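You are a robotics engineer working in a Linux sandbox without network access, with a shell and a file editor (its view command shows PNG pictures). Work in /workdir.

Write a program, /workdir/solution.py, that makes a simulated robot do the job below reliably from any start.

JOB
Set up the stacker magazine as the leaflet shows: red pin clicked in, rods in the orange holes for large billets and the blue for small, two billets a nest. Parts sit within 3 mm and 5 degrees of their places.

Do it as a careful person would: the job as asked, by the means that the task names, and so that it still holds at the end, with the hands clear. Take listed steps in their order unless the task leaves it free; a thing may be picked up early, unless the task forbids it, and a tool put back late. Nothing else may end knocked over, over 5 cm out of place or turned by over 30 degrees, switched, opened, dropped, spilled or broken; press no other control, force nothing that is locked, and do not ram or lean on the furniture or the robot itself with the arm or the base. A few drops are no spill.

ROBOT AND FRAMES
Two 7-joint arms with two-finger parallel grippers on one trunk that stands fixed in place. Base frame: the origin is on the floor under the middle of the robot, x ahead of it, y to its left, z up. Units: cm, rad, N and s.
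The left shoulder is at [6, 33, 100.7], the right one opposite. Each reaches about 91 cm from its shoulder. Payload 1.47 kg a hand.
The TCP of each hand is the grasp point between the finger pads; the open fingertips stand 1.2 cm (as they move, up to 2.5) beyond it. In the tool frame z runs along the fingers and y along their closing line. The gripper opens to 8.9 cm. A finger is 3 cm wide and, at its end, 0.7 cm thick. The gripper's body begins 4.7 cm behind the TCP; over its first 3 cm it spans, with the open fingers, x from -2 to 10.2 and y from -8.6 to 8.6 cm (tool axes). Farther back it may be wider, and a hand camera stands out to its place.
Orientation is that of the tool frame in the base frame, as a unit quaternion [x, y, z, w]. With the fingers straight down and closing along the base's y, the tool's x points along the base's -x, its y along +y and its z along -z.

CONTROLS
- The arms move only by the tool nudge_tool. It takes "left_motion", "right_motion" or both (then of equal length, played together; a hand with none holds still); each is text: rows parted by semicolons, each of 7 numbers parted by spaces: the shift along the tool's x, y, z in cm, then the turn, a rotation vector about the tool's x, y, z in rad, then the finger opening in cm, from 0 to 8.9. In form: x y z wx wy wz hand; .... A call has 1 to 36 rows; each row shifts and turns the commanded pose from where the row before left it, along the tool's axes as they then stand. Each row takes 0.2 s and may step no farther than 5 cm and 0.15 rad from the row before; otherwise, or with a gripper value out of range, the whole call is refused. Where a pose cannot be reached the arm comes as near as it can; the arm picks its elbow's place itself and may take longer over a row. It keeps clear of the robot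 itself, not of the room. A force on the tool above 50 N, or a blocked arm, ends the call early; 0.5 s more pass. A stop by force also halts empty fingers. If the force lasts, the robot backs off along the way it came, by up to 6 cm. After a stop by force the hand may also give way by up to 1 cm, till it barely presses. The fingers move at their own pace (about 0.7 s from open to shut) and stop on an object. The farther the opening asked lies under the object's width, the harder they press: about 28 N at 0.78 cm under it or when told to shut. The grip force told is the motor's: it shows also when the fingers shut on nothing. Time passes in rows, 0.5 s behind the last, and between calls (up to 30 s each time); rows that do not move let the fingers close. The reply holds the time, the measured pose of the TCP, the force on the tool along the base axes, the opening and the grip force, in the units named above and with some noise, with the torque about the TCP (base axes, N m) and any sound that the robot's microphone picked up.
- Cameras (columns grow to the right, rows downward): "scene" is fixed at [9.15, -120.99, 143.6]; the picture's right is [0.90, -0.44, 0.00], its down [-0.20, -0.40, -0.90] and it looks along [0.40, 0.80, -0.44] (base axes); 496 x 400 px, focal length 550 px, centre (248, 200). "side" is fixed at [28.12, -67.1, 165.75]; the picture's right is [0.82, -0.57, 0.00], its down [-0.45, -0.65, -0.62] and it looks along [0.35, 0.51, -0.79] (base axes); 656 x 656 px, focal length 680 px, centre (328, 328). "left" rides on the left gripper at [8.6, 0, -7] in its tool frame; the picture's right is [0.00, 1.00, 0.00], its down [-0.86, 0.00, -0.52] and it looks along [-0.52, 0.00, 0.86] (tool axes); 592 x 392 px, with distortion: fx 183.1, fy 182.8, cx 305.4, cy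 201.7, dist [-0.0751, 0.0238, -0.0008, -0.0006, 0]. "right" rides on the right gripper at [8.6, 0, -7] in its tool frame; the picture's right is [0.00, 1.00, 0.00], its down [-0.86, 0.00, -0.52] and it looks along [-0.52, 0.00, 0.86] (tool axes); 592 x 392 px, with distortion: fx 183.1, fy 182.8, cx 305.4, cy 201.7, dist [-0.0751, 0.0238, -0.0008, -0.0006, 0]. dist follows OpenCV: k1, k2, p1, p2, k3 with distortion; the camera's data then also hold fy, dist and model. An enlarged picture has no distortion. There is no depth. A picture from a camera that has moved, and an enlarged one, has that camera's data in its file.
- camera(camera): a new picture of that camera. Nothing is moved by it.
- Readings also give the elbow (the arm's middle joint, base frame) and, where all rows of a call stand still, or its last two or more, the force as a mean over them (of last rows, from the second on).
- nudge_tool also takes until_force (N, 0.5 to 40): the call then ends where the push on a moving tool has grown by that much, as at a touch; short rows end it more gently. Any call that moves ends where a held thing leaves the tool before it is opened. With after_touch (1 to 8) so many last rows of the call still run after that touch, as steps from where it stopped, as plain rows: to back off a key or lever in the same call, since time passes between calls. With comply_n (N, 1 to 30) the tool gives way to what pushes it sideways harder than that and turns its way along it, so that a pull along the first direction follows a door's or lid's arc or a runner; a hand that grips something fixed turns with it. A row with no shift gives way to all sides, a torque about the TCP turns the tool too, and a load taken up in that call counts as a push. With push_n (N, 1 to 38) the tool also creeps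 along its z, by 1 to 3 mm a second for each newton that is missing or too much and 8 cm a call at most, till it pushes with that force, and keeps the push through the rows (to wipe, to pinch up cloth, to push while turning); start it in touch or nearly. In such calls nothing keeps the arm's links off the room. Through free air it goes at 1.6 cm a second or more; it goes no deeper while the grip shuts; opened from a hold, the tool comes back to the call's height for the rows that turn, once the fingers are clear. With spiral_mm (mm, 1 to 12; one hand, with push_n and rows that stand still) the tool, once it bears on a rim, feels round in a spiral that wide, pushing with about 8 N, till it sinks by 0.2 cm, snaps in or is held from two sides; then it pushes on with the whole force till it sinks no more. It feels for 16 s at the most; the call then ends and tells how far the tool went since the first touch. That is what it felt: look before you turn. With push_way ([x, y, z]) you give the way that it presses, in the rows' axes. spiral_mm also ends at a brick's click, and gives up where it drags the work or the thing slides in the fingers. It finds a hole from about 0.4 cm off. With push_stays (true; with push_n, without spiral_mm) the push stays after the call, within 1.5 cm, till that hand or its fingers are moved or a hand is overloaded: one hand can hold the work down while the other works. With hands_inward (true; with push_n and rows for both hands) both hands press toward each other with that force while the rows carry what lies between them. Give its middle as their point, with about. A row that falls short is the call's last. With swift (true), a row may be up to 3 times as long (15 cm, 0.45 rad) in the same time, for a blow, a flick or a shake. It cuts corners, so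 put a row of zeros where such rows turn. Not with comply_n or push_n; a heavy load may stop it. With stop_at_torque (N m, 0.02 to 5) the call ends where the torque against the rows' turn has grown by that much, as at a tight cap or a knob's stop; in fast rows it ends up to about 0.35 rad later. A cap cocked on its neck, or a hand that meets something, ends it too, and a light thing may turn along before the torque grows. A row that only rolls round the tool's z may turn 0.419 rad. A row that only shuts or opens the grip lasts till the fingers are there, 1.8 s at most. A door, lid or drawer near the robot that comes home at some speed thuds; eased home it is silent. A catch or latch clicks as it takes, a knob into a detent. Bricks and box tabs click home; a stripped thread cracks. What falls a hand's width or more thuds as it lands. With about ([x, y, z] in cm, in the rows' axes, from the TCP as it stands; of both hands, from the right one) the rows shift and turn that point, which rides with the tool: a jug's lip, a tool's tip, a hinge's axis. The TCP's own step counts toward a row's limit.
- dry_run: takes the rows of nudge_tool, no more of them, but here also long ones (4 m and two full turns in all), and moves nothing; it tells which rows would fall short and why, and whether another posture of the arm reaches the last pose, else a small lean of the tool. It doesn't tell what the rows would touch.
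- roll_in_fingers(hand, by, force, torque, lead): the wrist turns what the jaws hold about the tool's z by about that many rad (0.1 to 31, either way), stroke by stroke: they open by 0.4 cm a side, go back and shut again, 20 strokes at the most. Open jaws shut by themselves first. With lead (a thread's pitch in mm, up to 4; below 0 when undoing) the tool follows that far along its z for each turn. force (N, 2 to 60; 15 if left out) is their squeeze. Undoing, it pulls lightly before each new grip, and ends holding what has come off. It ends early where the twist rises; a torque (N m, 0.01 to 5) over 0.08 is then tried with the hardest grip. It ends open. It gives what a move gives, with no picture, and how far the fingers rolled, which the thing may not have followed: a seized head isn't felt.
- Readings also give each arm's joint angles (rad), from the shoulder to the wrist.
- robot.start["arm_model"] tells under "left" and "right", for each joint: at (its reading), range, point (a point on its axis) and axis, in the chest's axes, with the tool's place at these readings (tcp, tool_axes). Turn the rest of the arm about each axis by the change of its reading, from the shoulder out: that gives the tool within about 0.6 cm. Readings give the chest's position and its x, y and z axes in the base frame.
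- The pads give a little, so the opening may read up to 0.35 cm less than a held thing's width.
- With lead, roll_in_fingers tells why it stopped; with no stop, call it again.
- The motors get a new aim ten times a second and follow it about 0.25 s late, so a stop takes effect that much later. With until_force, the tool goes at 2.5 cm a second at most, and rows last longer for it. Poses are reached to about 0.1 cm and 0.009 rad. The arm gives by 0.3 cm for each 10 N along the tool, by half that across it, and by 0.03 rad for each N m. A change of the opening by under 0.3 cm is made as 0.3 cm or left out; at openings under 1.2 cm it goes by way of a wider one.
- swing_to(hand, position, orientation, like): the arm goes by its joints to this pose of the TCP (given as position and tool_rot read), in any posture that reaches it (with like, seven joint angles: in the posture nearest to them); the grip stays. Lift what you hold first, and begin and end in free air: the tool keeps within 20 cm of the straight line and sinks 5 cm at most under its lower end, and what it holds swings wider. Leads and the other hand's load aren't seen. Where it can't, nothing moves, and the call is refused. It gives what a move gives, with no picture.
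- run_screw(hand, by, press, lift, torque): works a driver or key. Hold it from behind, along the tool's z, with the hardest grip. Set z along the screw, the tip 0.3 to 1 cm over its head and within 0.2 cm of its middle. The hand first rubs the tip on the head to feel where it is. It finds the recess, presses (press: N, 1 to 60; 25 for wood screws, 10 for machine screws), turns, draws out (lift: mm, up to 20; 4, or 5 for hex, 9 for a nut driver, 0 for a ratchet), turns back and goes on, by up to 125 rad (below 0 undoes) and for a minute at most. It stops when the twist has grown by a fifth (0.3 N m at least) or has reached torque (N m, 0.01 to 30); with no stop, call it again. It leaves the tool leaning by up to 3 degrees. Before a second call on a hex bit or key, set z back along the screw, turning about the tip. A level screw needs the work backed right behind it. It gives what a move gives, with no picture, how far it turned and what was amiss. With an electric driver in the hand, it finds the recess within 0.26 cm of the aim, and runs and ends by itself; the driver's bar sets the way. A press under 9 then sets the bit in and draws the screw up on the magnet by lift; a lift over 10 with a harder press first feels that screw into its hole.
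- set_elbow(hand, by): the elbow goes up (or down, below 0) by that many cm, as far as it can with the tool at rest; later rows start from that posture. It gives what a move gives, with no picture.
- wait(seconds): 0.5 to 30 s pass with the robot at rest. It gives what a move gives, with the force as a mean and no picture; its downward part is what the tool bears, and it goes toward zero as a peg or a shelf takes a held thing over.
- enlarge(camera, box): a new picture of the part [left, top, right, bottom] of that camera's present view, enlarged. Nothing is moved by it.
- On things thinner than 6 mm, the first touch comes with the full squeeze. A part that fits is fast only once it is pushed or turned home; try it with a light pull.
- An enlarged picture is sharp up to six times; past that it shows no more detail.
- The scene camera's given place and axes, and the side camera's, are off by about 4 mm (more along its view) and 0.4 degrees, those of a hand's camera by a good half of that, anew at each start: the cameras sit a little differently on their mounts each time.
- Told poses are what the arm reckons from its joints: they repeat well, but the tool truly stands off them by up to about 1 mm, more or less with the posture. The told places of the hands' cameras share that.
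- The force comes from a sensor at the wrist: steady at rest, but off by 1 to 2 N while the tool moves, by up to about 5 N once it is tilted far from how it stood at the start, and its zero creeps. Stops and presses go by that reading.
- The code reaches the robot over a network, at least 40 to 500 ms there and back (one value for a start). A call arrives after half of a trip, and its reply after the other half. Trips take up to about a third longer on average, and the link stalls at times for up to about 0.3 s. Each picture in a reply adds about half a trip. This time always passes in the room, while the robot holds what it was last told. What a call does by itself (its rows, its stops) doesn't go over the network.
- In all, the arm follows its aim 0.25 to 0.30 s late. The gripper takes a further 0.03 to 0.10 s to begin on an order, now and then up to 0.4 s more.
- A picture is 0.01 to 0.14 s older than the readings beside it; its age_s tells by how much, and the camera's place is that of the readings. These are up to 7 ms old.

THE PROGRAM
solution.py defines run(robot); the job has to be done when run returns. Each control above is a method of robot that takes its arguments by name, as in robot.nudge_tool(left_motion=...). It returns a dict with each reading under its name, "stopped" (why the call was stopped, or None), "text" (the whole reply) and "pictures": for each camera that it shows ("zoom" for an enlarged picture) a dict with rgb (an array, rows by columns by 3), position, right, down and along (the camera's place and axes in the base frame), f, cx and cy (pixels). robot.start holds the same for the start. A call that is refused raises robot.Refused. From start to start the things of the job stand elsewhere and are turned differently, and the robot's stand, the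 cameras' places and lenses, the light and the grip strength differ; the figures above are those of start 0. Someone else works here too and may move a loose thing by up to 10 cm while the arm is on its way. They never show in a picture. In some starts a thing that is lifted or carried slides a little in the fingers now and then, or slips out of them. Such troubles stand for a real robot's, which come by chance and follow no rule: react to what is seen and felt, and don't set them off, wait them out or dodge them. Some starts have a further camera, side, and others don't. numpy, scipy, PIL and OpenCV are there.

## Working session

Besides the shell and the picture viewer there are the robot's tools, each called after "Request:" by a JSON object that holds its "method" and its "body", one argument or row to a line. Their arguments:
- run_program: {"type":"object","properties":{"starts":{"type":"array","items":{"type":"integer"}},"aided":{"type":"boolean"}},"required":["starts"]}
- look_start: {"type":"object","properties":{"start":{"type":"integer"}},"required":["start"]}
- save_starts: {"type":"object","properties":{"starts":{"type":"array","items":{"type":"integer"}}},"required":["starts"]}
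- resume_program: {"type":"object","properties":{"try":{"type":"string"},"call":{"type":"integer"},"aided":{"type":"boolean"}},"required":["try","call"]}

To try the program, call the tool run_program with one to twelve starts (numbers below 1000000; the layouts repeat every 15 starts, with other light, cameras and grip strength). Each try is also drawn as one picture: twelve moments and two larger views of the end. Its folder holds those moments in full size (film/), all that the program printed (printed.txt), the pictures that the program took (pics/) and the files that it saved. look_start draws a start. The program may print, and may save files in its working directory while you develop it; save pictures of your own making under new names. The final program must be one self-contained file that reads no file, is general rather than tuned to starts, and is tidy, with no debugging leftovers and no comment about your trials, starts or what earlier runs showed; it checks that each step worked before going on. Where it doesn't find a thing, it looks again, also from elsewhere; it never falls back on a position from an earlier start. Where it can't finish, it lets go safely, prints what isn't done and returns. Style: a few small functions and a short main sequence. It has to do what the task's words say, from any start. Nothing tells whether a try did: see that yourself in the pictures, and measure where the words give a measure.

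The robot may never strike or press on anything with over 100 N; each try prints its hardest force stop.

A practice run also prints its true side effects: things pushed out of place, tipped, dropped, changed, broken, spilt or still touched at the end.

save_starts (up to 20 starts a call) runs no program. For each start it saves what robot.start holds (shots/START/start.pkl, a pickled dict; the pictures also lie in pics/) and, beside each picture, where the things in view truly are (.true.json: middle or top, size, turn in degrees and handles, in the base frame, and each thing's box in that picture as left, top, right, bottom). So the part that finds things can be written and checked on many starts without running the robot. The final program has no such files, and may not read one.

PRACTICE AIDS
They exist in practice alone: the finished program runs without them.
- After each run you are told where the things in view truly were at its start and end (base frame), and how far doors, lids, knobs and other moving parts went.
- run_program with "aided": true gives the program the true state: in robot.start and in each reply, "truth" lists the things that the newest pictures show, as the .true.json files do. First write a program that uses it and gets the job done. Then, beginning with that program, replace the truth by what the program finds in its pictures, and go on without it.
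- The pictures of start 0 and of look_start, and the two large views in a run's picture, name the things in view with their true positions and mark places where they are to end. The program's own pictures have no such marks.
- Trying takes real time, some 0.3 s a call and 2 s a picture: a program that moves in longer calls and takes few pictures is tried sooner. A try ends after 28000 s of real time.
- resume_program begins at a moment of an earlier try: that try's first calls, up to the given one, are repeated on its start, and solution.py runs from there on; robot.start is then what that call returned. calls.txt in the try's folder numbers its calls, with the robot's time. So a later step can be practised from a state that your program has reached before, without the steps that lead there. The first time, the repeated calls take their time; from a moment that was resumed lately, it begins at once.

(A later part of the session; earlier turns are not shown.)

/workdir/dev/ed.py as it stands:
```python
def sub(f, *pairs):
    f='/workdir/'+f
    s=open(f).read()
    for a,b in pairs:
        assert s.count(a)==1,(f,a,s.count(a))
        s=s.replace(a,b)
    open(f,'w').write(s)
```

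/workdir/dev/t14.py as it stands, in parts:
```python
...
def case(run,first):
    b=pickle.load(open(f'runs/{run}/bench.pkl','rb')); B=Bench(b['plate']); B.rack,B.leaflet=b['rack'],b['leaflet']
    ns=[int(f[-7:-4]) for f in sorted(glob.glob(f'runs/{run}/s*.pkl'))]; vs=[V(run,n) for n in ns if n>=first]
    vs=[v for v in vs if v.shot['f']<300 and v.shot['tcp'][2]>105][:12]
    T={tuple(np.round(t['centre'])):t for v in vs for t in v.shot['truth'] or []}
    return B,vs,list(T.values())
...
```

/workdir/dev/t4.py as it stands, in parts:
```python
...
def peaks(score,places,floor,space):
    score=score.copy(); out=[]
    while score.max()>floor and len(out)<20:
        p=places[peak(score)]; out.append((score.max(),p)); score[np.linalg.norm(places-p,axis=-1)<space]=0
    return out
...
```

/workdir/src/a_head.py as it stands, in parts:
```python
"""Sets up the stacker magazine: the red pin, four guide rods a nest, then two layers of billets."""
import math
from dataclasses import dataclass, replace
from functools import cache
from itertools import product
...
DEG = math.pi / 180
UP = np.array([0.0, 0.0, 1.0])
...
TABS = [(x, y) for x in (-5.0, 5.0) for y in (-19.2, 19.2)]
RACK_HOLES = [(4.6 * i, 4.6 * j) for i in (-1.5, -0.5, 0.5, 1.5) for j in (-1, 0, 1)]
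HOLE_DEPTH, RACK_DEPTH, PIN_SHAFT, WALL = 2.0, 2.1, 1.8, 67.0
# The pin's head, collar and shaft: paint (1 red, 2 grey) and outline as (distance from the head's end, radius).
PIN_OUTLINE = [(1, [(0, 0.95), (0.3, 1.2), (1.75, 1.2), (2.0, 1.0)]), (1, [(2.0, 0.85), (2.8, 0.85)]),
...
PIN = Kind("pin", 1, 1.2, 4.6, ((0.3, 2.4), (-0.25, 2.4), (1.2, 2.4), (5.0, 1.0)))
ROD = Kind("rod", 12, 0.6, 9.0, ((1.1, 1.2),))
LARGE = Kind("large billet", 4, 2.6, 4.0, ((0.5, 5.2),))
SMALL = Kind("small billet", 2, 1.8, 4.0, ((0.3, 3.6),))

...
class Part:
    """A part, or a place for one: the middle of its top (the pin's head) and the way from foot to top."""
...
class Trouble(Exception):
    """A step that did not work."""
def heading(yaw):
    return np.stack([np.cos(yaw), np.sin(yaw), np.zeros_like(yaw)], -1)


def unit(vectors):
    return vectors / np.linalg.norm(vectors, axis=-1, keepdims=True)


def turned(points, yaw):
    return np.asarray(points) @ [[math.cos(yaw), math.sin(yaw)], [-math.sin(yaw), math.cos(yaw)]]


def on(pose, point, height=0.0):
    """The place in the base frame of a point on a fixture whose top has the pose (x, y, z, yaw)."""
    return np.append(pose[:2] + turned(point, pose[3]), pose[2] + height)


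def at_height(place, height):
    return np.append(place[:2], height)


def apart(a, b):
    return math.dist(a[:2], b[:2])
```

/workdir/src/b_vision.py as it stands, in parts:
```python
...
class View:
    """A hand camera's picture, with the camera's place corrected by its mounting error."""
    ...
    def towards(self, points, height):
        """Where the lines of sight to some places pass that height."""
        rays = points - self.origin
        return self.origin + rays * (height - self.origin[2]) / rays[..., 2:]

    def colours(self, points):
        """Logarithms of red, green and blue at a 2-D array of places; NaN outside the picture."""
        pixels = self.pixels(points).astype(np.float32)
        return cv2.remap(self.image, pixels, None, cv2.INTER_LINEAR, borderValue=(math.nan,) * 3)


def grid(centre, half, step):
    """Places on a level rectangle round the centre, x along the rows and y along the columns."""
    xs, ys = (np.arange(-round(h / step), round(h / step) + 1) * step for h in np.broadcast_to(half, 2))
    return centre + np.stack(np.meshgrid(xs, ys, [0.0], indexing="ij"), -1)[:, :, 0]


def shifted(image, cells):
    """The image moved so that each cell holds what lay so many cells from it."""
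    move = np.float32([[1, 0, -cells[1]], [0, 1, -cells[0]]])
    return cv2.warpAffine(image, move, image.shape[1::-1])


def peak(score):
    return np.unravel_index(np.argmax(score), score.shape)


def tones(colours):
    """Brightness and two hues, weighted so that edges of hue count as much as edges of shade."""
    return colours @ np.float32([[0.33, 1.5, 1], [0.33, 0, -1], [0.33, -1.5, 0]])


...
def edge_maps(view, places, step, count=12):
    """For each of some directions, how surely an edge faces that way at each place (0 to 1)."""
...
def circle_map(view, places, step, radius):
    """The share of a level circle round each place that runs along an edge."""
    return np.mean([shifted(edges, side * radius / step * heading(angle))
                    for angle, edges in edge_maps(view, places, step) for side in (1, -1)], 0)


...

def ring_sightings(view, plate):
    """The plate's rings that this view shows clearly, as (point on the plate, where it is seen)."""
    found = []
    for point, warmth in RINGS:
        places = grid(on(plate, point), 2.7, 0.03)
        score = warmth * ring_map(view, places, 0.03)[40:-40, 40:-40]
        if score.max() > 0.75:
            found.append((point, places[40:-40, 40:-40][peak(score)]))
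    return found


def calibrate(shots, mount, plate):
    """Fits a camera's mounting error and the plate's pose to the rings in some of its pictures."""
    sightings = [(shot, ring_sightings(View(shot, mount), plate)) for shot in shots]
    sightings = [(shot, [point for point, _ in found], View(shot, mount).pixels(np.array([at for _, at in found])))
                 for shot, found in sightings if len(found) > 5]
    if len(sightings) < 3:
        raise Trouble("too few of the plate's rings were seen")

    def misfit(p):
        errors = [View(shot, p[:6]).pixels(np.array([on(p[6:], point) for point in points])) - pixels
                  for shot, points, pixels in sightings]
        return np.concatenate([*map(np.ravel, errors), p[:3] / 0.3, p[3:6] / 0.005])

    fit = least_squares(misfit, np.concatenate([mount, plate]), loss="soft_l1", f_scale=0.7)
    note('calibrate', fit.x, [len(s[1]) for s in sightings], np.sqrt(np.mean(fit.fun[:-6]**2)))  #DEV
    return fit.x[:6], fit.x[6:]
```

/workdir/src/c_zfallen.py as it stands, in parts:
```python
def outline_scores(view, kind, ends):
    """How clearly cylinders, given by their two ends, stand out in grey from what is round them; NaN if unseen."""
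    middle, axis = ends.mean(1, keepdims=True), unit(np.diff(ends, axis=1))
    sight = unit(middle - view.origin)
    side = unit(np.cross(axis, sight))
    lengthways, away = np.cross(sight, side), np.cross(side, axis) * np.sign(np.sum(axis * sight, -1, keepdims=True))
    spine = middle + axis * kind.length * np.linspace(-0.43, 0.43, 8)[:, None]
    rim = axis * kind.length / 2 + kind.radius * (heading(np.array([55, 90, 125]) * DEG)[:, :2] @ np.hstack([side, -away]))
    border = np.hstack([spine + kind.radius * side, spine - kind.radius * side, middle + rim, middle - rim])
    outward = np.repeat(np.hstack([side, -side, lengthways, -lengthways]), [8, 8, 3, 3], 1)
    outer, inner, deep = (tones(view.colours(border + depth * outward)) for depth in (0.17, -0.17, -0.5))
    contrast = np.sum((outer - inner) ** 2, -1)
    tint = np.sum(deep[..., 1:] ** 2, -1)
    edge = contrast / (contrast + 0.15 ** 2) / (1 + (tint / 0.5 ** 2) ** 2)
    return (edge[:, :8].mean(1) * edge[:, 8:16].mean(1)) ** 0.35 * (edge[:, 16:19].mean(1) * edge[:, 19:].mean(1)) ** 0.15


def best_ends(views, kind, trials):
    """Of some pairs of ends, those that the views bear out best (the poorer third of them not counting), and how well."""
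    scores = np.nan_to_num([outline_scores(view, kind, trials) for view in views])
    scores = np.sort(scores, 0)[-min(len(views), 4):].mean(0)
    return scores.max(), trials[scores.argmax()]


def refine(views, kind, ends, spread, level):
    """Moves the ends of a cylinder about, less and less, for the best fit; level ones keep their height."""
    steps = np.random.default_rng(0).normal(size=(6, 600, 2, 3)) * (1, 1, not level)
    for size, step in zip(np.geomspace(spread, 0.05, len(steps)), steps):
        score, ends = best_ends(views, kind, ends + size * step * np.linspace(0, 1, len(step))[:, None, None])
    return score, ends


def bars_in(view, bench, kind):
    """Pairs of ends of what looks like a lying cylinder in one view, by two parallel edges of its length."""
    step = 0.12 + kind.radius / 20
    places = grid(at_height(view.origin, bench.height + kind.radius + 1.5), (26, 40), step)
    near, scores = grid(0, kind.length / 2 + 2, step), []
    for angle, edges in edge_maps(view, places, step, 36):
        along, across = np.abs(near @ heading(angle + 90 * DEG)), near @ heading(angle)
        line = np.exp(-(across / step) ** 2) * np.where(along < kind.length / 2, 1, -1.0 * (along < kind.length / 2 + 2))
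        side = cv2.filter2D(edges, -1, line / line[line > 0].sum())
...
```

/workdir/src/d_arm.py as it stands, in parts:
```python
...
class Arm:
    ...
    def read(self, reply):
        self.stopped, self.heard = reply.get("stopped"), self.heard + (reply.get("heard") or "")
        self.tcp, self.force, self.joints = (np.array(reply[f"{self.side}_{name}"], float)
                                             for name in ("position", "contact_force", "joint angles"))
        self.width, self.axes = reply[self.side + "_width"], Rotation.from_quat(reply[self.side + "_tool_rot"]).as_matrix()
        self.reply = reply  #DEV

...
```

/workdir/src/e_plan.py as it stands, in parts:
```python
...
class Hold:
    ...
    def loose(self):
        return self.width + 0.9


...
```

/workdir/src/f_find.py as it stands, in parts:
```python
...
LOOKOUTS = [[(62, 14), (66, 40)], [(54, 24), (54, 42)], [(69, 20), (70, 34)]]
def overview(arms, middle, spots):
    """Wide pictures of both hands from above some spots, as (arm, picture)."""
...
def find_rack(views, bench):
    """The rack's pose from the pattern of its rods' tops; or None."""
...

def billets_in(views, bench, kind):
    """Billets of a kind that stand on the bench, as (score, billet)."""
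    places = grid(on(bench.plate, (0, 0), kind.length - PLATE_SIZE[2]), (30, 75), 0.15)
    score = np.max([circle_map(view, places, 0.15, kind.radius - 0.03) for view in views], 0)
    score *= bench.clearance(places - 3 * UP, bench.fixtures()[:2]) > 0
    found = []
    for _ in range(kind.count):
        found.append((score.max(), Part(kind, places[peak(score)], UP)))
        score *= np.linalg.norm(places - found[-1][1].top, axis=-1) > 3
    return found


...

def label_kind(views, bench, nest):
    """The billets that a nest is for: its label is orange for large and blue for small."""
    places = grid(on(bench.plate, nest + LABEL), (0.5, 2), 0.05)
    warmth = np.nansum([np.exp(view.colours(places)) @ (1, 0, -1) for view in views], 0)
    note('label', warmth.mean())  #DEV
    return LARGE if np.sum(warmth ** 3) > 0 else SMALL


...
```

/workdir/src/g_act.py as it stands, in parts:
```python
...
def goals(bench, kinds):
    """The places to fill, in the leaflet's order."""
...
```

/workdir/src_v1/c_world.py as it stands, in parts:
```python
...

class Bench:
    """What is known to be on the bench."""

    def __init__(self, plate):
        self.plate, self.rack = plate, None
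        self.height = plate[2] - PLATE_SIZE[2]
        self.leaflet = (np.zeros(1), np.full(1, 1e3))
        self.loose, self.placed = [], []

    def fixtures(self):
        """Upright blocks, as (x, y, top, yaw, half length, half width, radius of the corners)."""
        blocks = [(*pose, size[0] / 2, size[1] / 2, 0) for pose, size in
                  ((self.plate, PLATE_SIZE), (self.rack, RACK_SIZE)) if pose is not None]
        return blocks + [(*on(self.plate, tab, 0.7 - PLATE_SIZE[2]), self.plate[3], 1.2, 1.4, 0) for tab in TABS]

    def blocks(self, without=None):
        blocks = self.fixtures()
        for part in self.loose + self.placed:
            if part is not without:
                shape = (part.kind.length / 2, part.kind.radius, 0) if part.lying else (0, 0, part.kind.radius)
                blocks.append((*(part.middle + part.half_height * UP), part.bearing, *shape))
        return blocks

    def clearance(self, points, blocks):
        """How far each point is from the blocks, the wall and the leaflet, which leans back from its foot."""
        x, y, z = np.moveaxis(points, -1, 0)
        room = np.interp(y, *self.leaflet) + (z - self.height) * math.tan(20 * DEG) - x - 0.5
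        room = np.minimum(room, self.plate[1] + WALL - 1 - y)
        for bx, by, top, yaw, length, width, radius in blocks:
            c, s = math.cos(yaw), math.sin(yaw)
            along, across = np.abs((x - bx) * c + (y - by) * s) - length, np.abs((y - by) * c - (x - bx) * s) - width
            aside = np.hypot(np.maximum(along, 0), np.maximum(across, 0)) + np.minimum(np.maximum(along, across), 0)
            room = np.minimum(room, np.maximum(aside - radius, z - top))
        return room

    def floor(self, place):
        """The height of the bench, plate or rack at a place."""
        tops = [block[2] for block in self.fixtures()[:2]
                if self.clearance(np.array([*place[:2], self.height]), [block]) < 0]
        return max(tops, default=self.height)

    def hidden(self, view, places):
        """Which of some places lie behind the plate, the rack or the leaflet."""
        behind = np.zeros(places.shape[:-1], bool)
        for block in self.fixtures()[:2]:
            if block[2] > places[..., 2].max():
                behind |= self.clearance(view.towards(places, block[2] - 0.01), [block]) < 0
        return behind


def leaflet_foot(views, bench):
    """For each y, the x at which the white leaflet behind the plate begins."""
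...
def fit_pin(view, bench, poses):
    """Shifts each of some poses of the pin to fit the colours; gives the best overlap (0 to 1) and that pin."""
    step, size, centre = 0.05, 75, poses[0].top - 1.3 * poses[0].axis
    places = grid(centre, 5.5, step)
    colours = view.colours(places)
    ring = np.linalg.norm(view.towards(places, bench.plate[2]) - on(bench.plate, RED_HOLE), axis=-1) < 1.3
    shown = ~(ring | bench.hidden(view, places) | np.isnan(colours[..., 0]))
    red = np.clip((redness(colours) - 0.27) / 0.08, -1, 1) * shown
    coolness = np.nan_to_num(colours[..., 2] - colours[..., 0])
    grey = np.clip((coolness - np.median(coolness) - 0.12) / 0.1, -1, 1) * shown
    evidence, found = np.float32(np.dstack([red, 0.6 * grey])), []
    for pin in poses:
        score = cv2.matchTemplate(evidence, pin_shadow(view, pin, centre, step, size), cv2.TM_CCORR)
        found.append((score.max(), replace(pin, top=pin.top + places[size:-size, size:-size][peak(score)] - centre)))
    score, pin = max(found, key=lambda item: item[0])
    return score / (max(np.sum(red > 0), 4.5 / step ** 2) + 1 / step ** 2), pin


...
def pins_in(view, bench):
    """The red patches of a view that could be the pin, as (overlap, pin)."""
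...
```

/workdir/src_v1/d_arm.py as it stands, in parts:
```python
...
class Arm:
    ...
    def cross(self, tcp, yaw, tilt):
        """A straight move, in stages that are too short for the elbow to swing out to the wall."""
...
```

```bash
cd /workdir; rm -rf src_v2; cp -r src src_v2; rm src/c_zfallen.py; cat > dev/e.py <<'EOF'
from ed import sub
sub('src/a_head.py',
("import math\n","import math\nfrom contextlib import suppress\n"),
("((1.1, 1.2),))","((1.1, 1.2), (2.8, 1.2), (4.5, 1.2)))"),
("((0.5, 5.2),))","((0.5, 5.2), (2.0, 5.2)))"),("((0.3, 3.6),))","((0.3, 3.6), (2.0, 3.6)))"),
("for j in (-1, 0, 1)]\n","for j in (-1, 0, 1)]\nSPARE_HOLE = (-11.6, 0.0)\n"))

sub('src/b_vision.py',("def ring_sightings(view, plate):",'''def outline_scores(view, kind, ends):
    """How clearly cylinders, each given by two ends, stand out in grey from what is round them; NaN if out of view."""
    middle, axis = ends.mean(1, keepdims=True), unit(np.diff(ends, axis=1))
    sight = unit(middle - view.origin)
    side = unit(np.cross(axis, sight))
    lengthways = np.cross(sight, side)
    bulge = np.cross(axis, side) * np.sign(np.sum(axis * sight, -1, keepdims=True))
    spine = middle + axis * kind.length * np.linspace(-0.43, 0.43, 8)[:, None]
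    rim = axis * kind.length / 2 + kind.radius * heading(np.radians([55, 90, 125]))[:, :2] @ np.hstack([side, bulge])
    border = np.hstack([spine + kind.radius * side, spine - kind.radius * side, middle + rim, middle - rim])
    outward = np.repeat(np.hstack([side, -side, lengthways, -lengthways]), [8, 8, 3, 3], 1)
    outer, inner, core = (tones(view.colours(border + depth * outward)) for depth in (0.17, -0.17, -0.5))
    contrast, tint = np.sum((outer - inner) ** 2, -1), np.sum(core[..., 1:] ** 2, -1)
    shares = np.add.reduceat(contrast / (contrast + 0.02) / (1 + 16 * tint ** 2), [0, 8, 16, 19], 1) / [8, 8, 3, 3]
    return np.prod(shares ** [0.35, 0.35, 0.15, 0.15], 1)


def best_ends(views, kind, trials):
    """Of some pairs of ends, the one whose four clearest views bear it out best: that score and the pair."""
    scores = np.sort(np.nan_to_num([outline_scores(view, kind, trials) for view in views]), 0)[-4:].mean(0)
    return scores.max(), trials[scores.argmax()]


def fit_ends(views, kind, ends, freedom):
    """Shifts the ends of a cylinder, by less and less and as freely as given for each axis, for the best fit."""
    shifts = np.random.default_rng(0).normal(size=(6, 500, 2, 3)) * np.linspace(0, 1, 500)[:, None, None] * freedom
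    for size, shift in zip(np.geomspace(0.4, 0.06, len(shifts)), shifts):
        score, ends = best_ends(views, kind, ends + size * shift)
    return score, ends


def bars_in(view, kind, height):
    """The ends of what looks like lying cylinders in a view: pairs of parallel edges of the right length."""
    step, half = 0.12 + kind.radius / 20, kind.length / 2
    places, near, scores = grid(at_height(view.origin, height), (26, 40), step), grid(0, half + 2, step), []
    for angle, edges in edge_maps(view, places, step, 36):
        along, across = np.abs(near @ heading(angle + 90 * DEG)), near @ heading(angle)
        line = np.exp(-(across / step) ** 2) * np.sign(half - along) * (along < half + 2)
        side = cv2.filter2D(edges, -1, line / line[line > 0].sum())
        scores.append(np.minimum(*(shifted(side, way * kind.radius / step * heading(angle)) for way in (1, -1))))
    for _, cell in peaks(np.max(scores, 0), places, 0.25, 1.5)[:15]:
        axis = heading((np.argmax([score[cell] for score in scores]) * 5 + 90) * DEG)
        yield places[cell] + np.outer((-half, half), axis)


def ring_sightings(view, plate):'''),
("def tones(colours):",'''def peaks(score, places, least, spacing):
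    """The peaks of a map that are so high and so far apart at least, best first, as (score, cell)."""
    found = []
    while score.max() > least:
        found.append((score.max(), peak(score)))
        score = score * (np.linalg.norm(places - places[peak(score)], axis=-1) > spacing)
    return found


def tones(colours):'''),
("def calibrate(shots, mount, plate):",'''def plate_drift(view, plate, place):
    """How far from their reckoned places the view shows the rings round a place."""
    drifts = [at - on(plate, point) for point, at in ring_sightings(view, plate) if apart(at, place) < 16]
    return np.median(drifts, 0) if len(drifts) > 2 else np.zeros(3)


def calibrate(shots, mount, plate):'''))

sub('src/c_world.py',
("        self.loose, self.placed = [], []\n",'''        self.loose, self.placed, self.failed = [], [], []

    def forget(self, part):
        self.loose = [other for other in self.loose if math.dist(other.middle, part.middle) > 0.5]
'''),
("""            if part is not without:
                shape = (part.kind.length / 2, part.kind.radius, 0) if part.lying else (0, 0, part.kind.radius)
""","""            if without is None or math.dist(part.middle, without.middle) > 0.5:
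                shape = (part.kind.length / 2, part.kind.radius, 0) if part.lying else (0, 0, part.kind.radius)
"""),
('''    def floor(self, place):
        """The height of the bench, plate or rack at a place."""
        tops = [block[2] for block in self.fixtures()[:2]
                if self.clearance(np.array([*place[:2], self.height]), [block]) < 0]
        return max(tops, default=self.height)
''','''    def floor(self, places):
        """The height of the bench, plate or rack under a place or an array of them."""
        feet = places * (1, 1, 0) + self.height * UP
        return np.max([np.where(distance_to(block, feet) < 0, block[2], self.height) for block in self.fixtures()[:2]], 0)
'''),
("""        for bx, by, top, yaw, length, width, radius in blocks:
            c, s = math.cos(yaw), math.sin(yaw)
            along, across = np.abs((x - bx) * c + (y - by) * s) - length, np.abs((y - by) * c - (x - bx) * s) - width
            aside = np.hypot(np.maximum(along, 0), np.maximum(across, 0)) + np.minimum(np.maximum(along, across), 0)
            room = np.minimum(room, np.maximum(aside - radius, z - top))
        return room
""","""        return np.min([room, *(distance_to(block, points) for block in blocks)], 0)
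"""),
("self.clearance(view.towards(places, block[2] - 0.01), [block]) < 0","distance_to(block, view.towards(places, block[2] - 0.01)) < 0"),
("behind the plate, the rack or the leaflet.","behind the plate or the rack."),
("class Bench:",'''def distance_to(block, points):
    """How far each point is from an upright block: (x, y, top, yaw, half length, half width, radius of corners)."""
    x, y, top, yaw, length, width, radius = block
    along, across = np.moveaxis(np.abs(turned(points[..., :2] - (x, y), -yaw)) - (length, width), -1, 0)
    aside = np.hypot(np.maximum(along, 0), np.maximum(across, 0)) + np.minimum(np.maximum(along, across), 0)
    return np.maximum(aside - radius, points[..., 2] - top)


class Bench:'''),
('"""Upright blocks, as (x, y, top, yaw, half length, half width, radius of the corners)."""','"""The plate, the rack and the plate\'s tabs as blocks."""'),
("""    grey = np.clip((coolness - np.median(coolness) - 0.12) / 0.1, -1, 1) * shown
""","""    blue = np.nan_to_num(colours[..., 2])
    grey = np.clip(np.maximum(coolness - np.median(coolness) - 0.12, blue - np.median(blue) - 0.35) / 0.1, -1, 1) * shown
"""))

s=open('/workdir/src/f_find.py').read()
a=s.index('def billets_in'); b=s.index('def label_kind')
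s=s[:a]+'''def standing_in(views, bench, kind, floor, rise=0.0):
    """Parts that stand on a floor, or so far above it, as (score, part). Holes look like rods' tops but are black."""
    step = 0.1 if kind is ROD else 0.15
    places = grid(at_height(bench.plate, floor + rise + kind.length), (30, 75), step)
    maps = [circle_map(view, places, step, kind.radius - 0.03) *
            (view.colours(places)[..., 0] > np.median(view.image[..., 0]) - 0.6) for view in views]
    score = np.sort(maps, 0)[-2 if kind is ROD else -1:].mean(0)
    score *= (bench.floor(places) == floor) & (bench.clearance(places, []) > 0)
    return [(value, Part(kind, places[cell], UP)) for value, cell in peaks(score, places, 0.6, 1 + kind.radius)]


def resting_part(views, bench, kind, ends):
    """The cylinder near two ends, lying level if that fits as well as any slope; (score, part)."""
    score, ends = fit_ends(views, kind, ends, (1, 1, 1))
    level = ends * (1, 1, 0) + (bench.floor(ends.mean(0)) + kind.radius) * UP
    level_score, level = fit_ends(views, kind, level, (1, 1, 0))
    score, ends = (level_score, level) if level_score > score - 0.05 else (score - 0.05, ends)
    axis = unit(ends[1] - ends[0])
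    spine = ends.mean(0) + np.outer(np.linspace(-0.5, 0.5, 9), kind.length * axis)
    gap = np.min(spine[:, 2] - bench.floor(spine)) - kind.radius
    possible = -0.8 < gap < (1.5 if kind is ROD else 8) and bench.clearance(ends.mean(0), []) > 0.3
    return score * possible, Part(kind, spine[-1], axis)


def fallen_in(views, bench, kind):
    """Rods or billets that lie or lean anywhere, as (score, part): each bar of one view is sought in depth."""
    heights, found = bench.height + kind.radius + np.arange(0, 11, 0.45), []
    for view in views:
        for ends in bars_in(view, kind, heights[4]):
            near = [other for other in views if not np.isnan(other.colours(ends[None])).any()]
            if len(near) > 1 and bench.clearance(ends.mean(0), []) > 0:
                trials = np.array([view.towards(ends, np.c_[pair,]) for pair in product(heights, heights)
                                   if abs(pair[0] - pair[1]) < 0.9 * kind.length])
                slides = np.multiply.outer(np.arange(-1, 1.1, 0.25), unit(np.diff(trials, axis=1)))
                score, ends = best_ends(near, kind, (trials + slides).reshape(-1, 2, 3))
                if score > 0.5:
                    found.append(resting_part(near, bench, kind, ends))
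    return found


def parts_in(views, bench, kind, anywhere):
    """Parts of a kind where they are kept, or else anywhere that they may have fallen, as (score, part)."""
    if kind is PIN:
        return [pin for view in views for pin in pins_in(view, bench)]
    plate, rack = bench.plate[2], bench.rack[2]
    levels = ([(rack, -RACK_DEPTH), (bench.height, 0), (rack, 0), (plate, 0), (plate, -HOLE_DEPTH)] if kind is ROD else
              [(bench.height, 0), (rack, 0), (plate, 0), (plate, kind.length)])
    found = [item for level in levels[:None if anywhere else 1] for item in standing_in(views, bench, kind, *level)]
    return found + fallen_in(views, bench, kind) if anywhere else found


def take_stock(views, bench, thorough):
    """Notes the loose parts that the views show; tells whether that is all of them."""
    bench.loose = []
    for anywhere, kind in product((False, True)[:1 + thorough], KINDS):
        found = parts_in(views, bench, kind, anywhere) if bench.missing(kind) else []
        for score, part in sorted(found, key=lambda item: -item[0]):
            blocks = bench.blocks()[len(bench.fixtures()):]
            if bench.missing(kind) and score > 0.68 and bench.clearance(part.middle, blocks) > kind.radius - 0.6 + 0.2:
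                bench.loose.append(part)
                if anywhere: note('FOUND', kind.name, score, part.middle, 'b%.0f e%.0f' % (part.bearing / DEG, math.asin(part.axis[2]) / DEG))  #DEV
        if found: note('stock', kind.name, bench.missing(kind), *['%.2f' % s for s in sorted([s for s, p in found])[::-1][:14]])  #DEV
    return not any(map(bench.missing, KINDS))


def survey(arms, bench):
    """Looks for the loose parts, from further spots as long as some are missing; gives the views."""
    views = []
    for spots in LOOKOUTS:
        views += [View(shot, arm.mount) for arm, shot in overview(arms, bench.plate[1], spots)]
        if bench.rack is None:
            bench.leaflet, bench.rack = leaflet_foot(views, bench), find_rack(views, bench)
        if bench.rack is not None and take_stock(views, bench, spots is LOOKOUTS[-1]):
            break
    if bench.rack is None:
        raise Trouble("the rack of rods was not found")
    return views


'''+s[b:]
open('/workdir/src/f_find.py','w').write(s)
sub('src/a_head.py',("(2.0, 3.6)))\n","(2.0, 3.6)))\nKINDS = (PIN, ROD, LARGE, SMALL)\n"))
sub('src/c_world.py',("    def forget(self, part):","""    def missing(self, kind):
        return kind.count - sum(part.kind is kind for part in self.loose + self.placed)

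    def forget(self, part):"""))
EOF
python dev/e.py; cat > dev/t15.py <<'EOF'
exec(open('/workdir/dev/t14.py').read().split("if __name__")[0])
def note(*a): print('   ',*[round(float(x),2) if isinstance(x,(float,np.floating)) else x for x in a])
def truth_placed(B,T):
    G=list(goals(B,[LARGE,SMALL,LARGE]))
    return [g for g in G if any(math.dist(g.middle,t['centre'])<.6 for t in T)]
if __name__=='__main__':
  for run,first in (('021_start49',293),('022_start55',148),('022_start56',240),('022_start57',96),('022_start52',62)):
    B,vs,T=case(run,first); print(run,len(vs),[(t['centre'],t['yaw']+90,t['tilt']) for t in T if 3<t['tilt']<170])
    B.placed=truth_placed(B,T)+([] if '49' in run else [next(goals(B,[]))])
    t0=time.time(); print(take_stock(vs[:4],B,False),'%.0fs'%(time.time()-t0),'rack rods',sum(t['name']=='guide rod' and t['tilt']<10 and t['centre'][2]<79.2 for t in T))
    t0=time.time(); print(take_stock(vs,B,True),'%.0fs'%(time.time()-t0))
EOF
python dev/t15.py
```

```text
021_start49 12 [([84.8, 5.1, 74.6], 22.0, 90), ([62.8, 19.6, 78.9], 0.0, 7), ([65.7, 17.1, 77.2], 10.0, 90), ([69.9, 14.6, 74.6], -10.0, 90), ([74.6, 22.2, 77.2], 50.0, 90)]
    stock pin 0 0.89 0.84 0.46 -0.06 -0.27
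    stock rod 7 0.71 0.68 0.63
    stock large billet 2 0.95 0.93 0.65 0.61
    stock small billet 1 0.92
False 4s rack rods 5
    stock pin 0 0.89 0.86 0.84 0.81 0.80 0.76 0.46 0.25 0.23 0.18 0.04 -0.06 -0.27 -0.29
    stock rod 4 0.86 0.84 0.82 0.82 0.77
    stock large billet 1 0.96 0.95 0.93 0.61
    stock small billet 1 0.93
    FOUND rod 0.97 [74.707 22.244 77.228] b-130 e0
    FOUND rod 0.92 [65.768 17.197 77.228] b-170 e0
    FOUND rod 0.9 [84.908  4.985 74.728] b-158 e0
    FOUND rod 0.9 [69.887 14.712 74.728] b170 e0
    stock rod 0 0.97 0.97 0.97 0.97 0.97 0.97 0.97 0.97 0.97 0.97 0.97 0.97 0.97 0.97
    FOUND large billet 0.89 [ 69.891 -25.203  79.328] b0 e90
    stock large billet 0 0.96 0.95 0.93 0.89 0.74 0.72 0.71 0.67 0.66 0.65 0.65 0.65 0.64 0.64
    FOUND small billet 0.8 [61.634 -8.555 75.716] b-172 e-6
    stock small billet 0 0.93 0.80 0.80 0.80 0.80 0.80 0.79 0.68 0.68 0.58 0.49 0.00 0.00 0.00
True 111s
022_start55 12 [([72.0, 1.2, 77.8], -28.0, 90)]
    stock rod 8 0.70 0.68 0.65 0.62 0.60
    stock large billet 0 0.95 0.94 0.94 0.93
    stock small billet 0 0.93 0.92
False 2s rack rods 8
    stock rod 1 0.90 0.87 0.87 0.86 0.86 0.85 0.82 0.80
    stock large billet 0 0.95 0.95 0.94 0.94
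    stock small billet 0 0.94 0.93
    FOUND rod 0.89 [72.047  1.138 77.951] b152 e0
    stock rod 0 0.90 0.90 0.89 0.89 0.89 0.89 0.89 0.89 0.89 0.89 0.89 0.89 0.88 0.88
True 69s
022_start56 12 [([72.6, -20.2, 77.8], 90.0, 90)]
    stock rod 3 0.64
    stock large billet 0 0.94 0.94 0.93 0.93
    stock small billet 0 0.94 0.93
False 2s rack rods 2
    stock rod 1 0.83 0.81 0.61
    stock large billet 0 0.94 0.94 0.94 0.93
    stock small billet 0 0.94 0.94
    FOUND rod 0.96 [ 72.569 -20.347  77.903] b90 e0
    stock rod 0 0.96 0.96 0.96 0.96 0.96 0.96 0.96 0.96 0.96 0.96 0.96 0.85 0.84 0.84
True 72s
022_start57 12 [([90.6, 13.3, 74.6], -81.0, 90)]
    stock rod 6 0.78 0.77 0.75 0.70 0.69 0.68 0.67 0.66 0.62
    stock large billet 0 0.93 0.93 0.93 0.92
    stock small billet 0 0.94 0.90
False 2s rack rods 10
    stock rod 1 0.88 0.86 0.86 0.85 0.85 0.84 0.84 0.84 0.84 0.81
    stock large billet 0 0.95 0.93 0.93 0.92
    stock small billet 0 0.94 0.91
    FOUND rod 0.91 [90.801 13.206 74.694] b100 e0
    stock rod 0 0.91 0.91 0.91 0.91 0.91 0.91 0.91 0.91 0.91 0.91 0.91 0.91 0.91 0.88
True 55s
022_start52 12 []
    stock rod 11 0.70 0.67 0.66 0.61
    stock large billet 0 0.96 0.95 0.94 0.94
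    stock small billet 0 0.93 0.93
False 2s rack rods 12
    stock rod 0 0.88 0.88 0.87 0.87 0.87 0.87 0.86 0.85 0.85 0.82 0.81 0.81
    stock large billet 0 0.97 0.95 0.95 0.94
    stock small billet 0 0.94 0.93
True 5s
```

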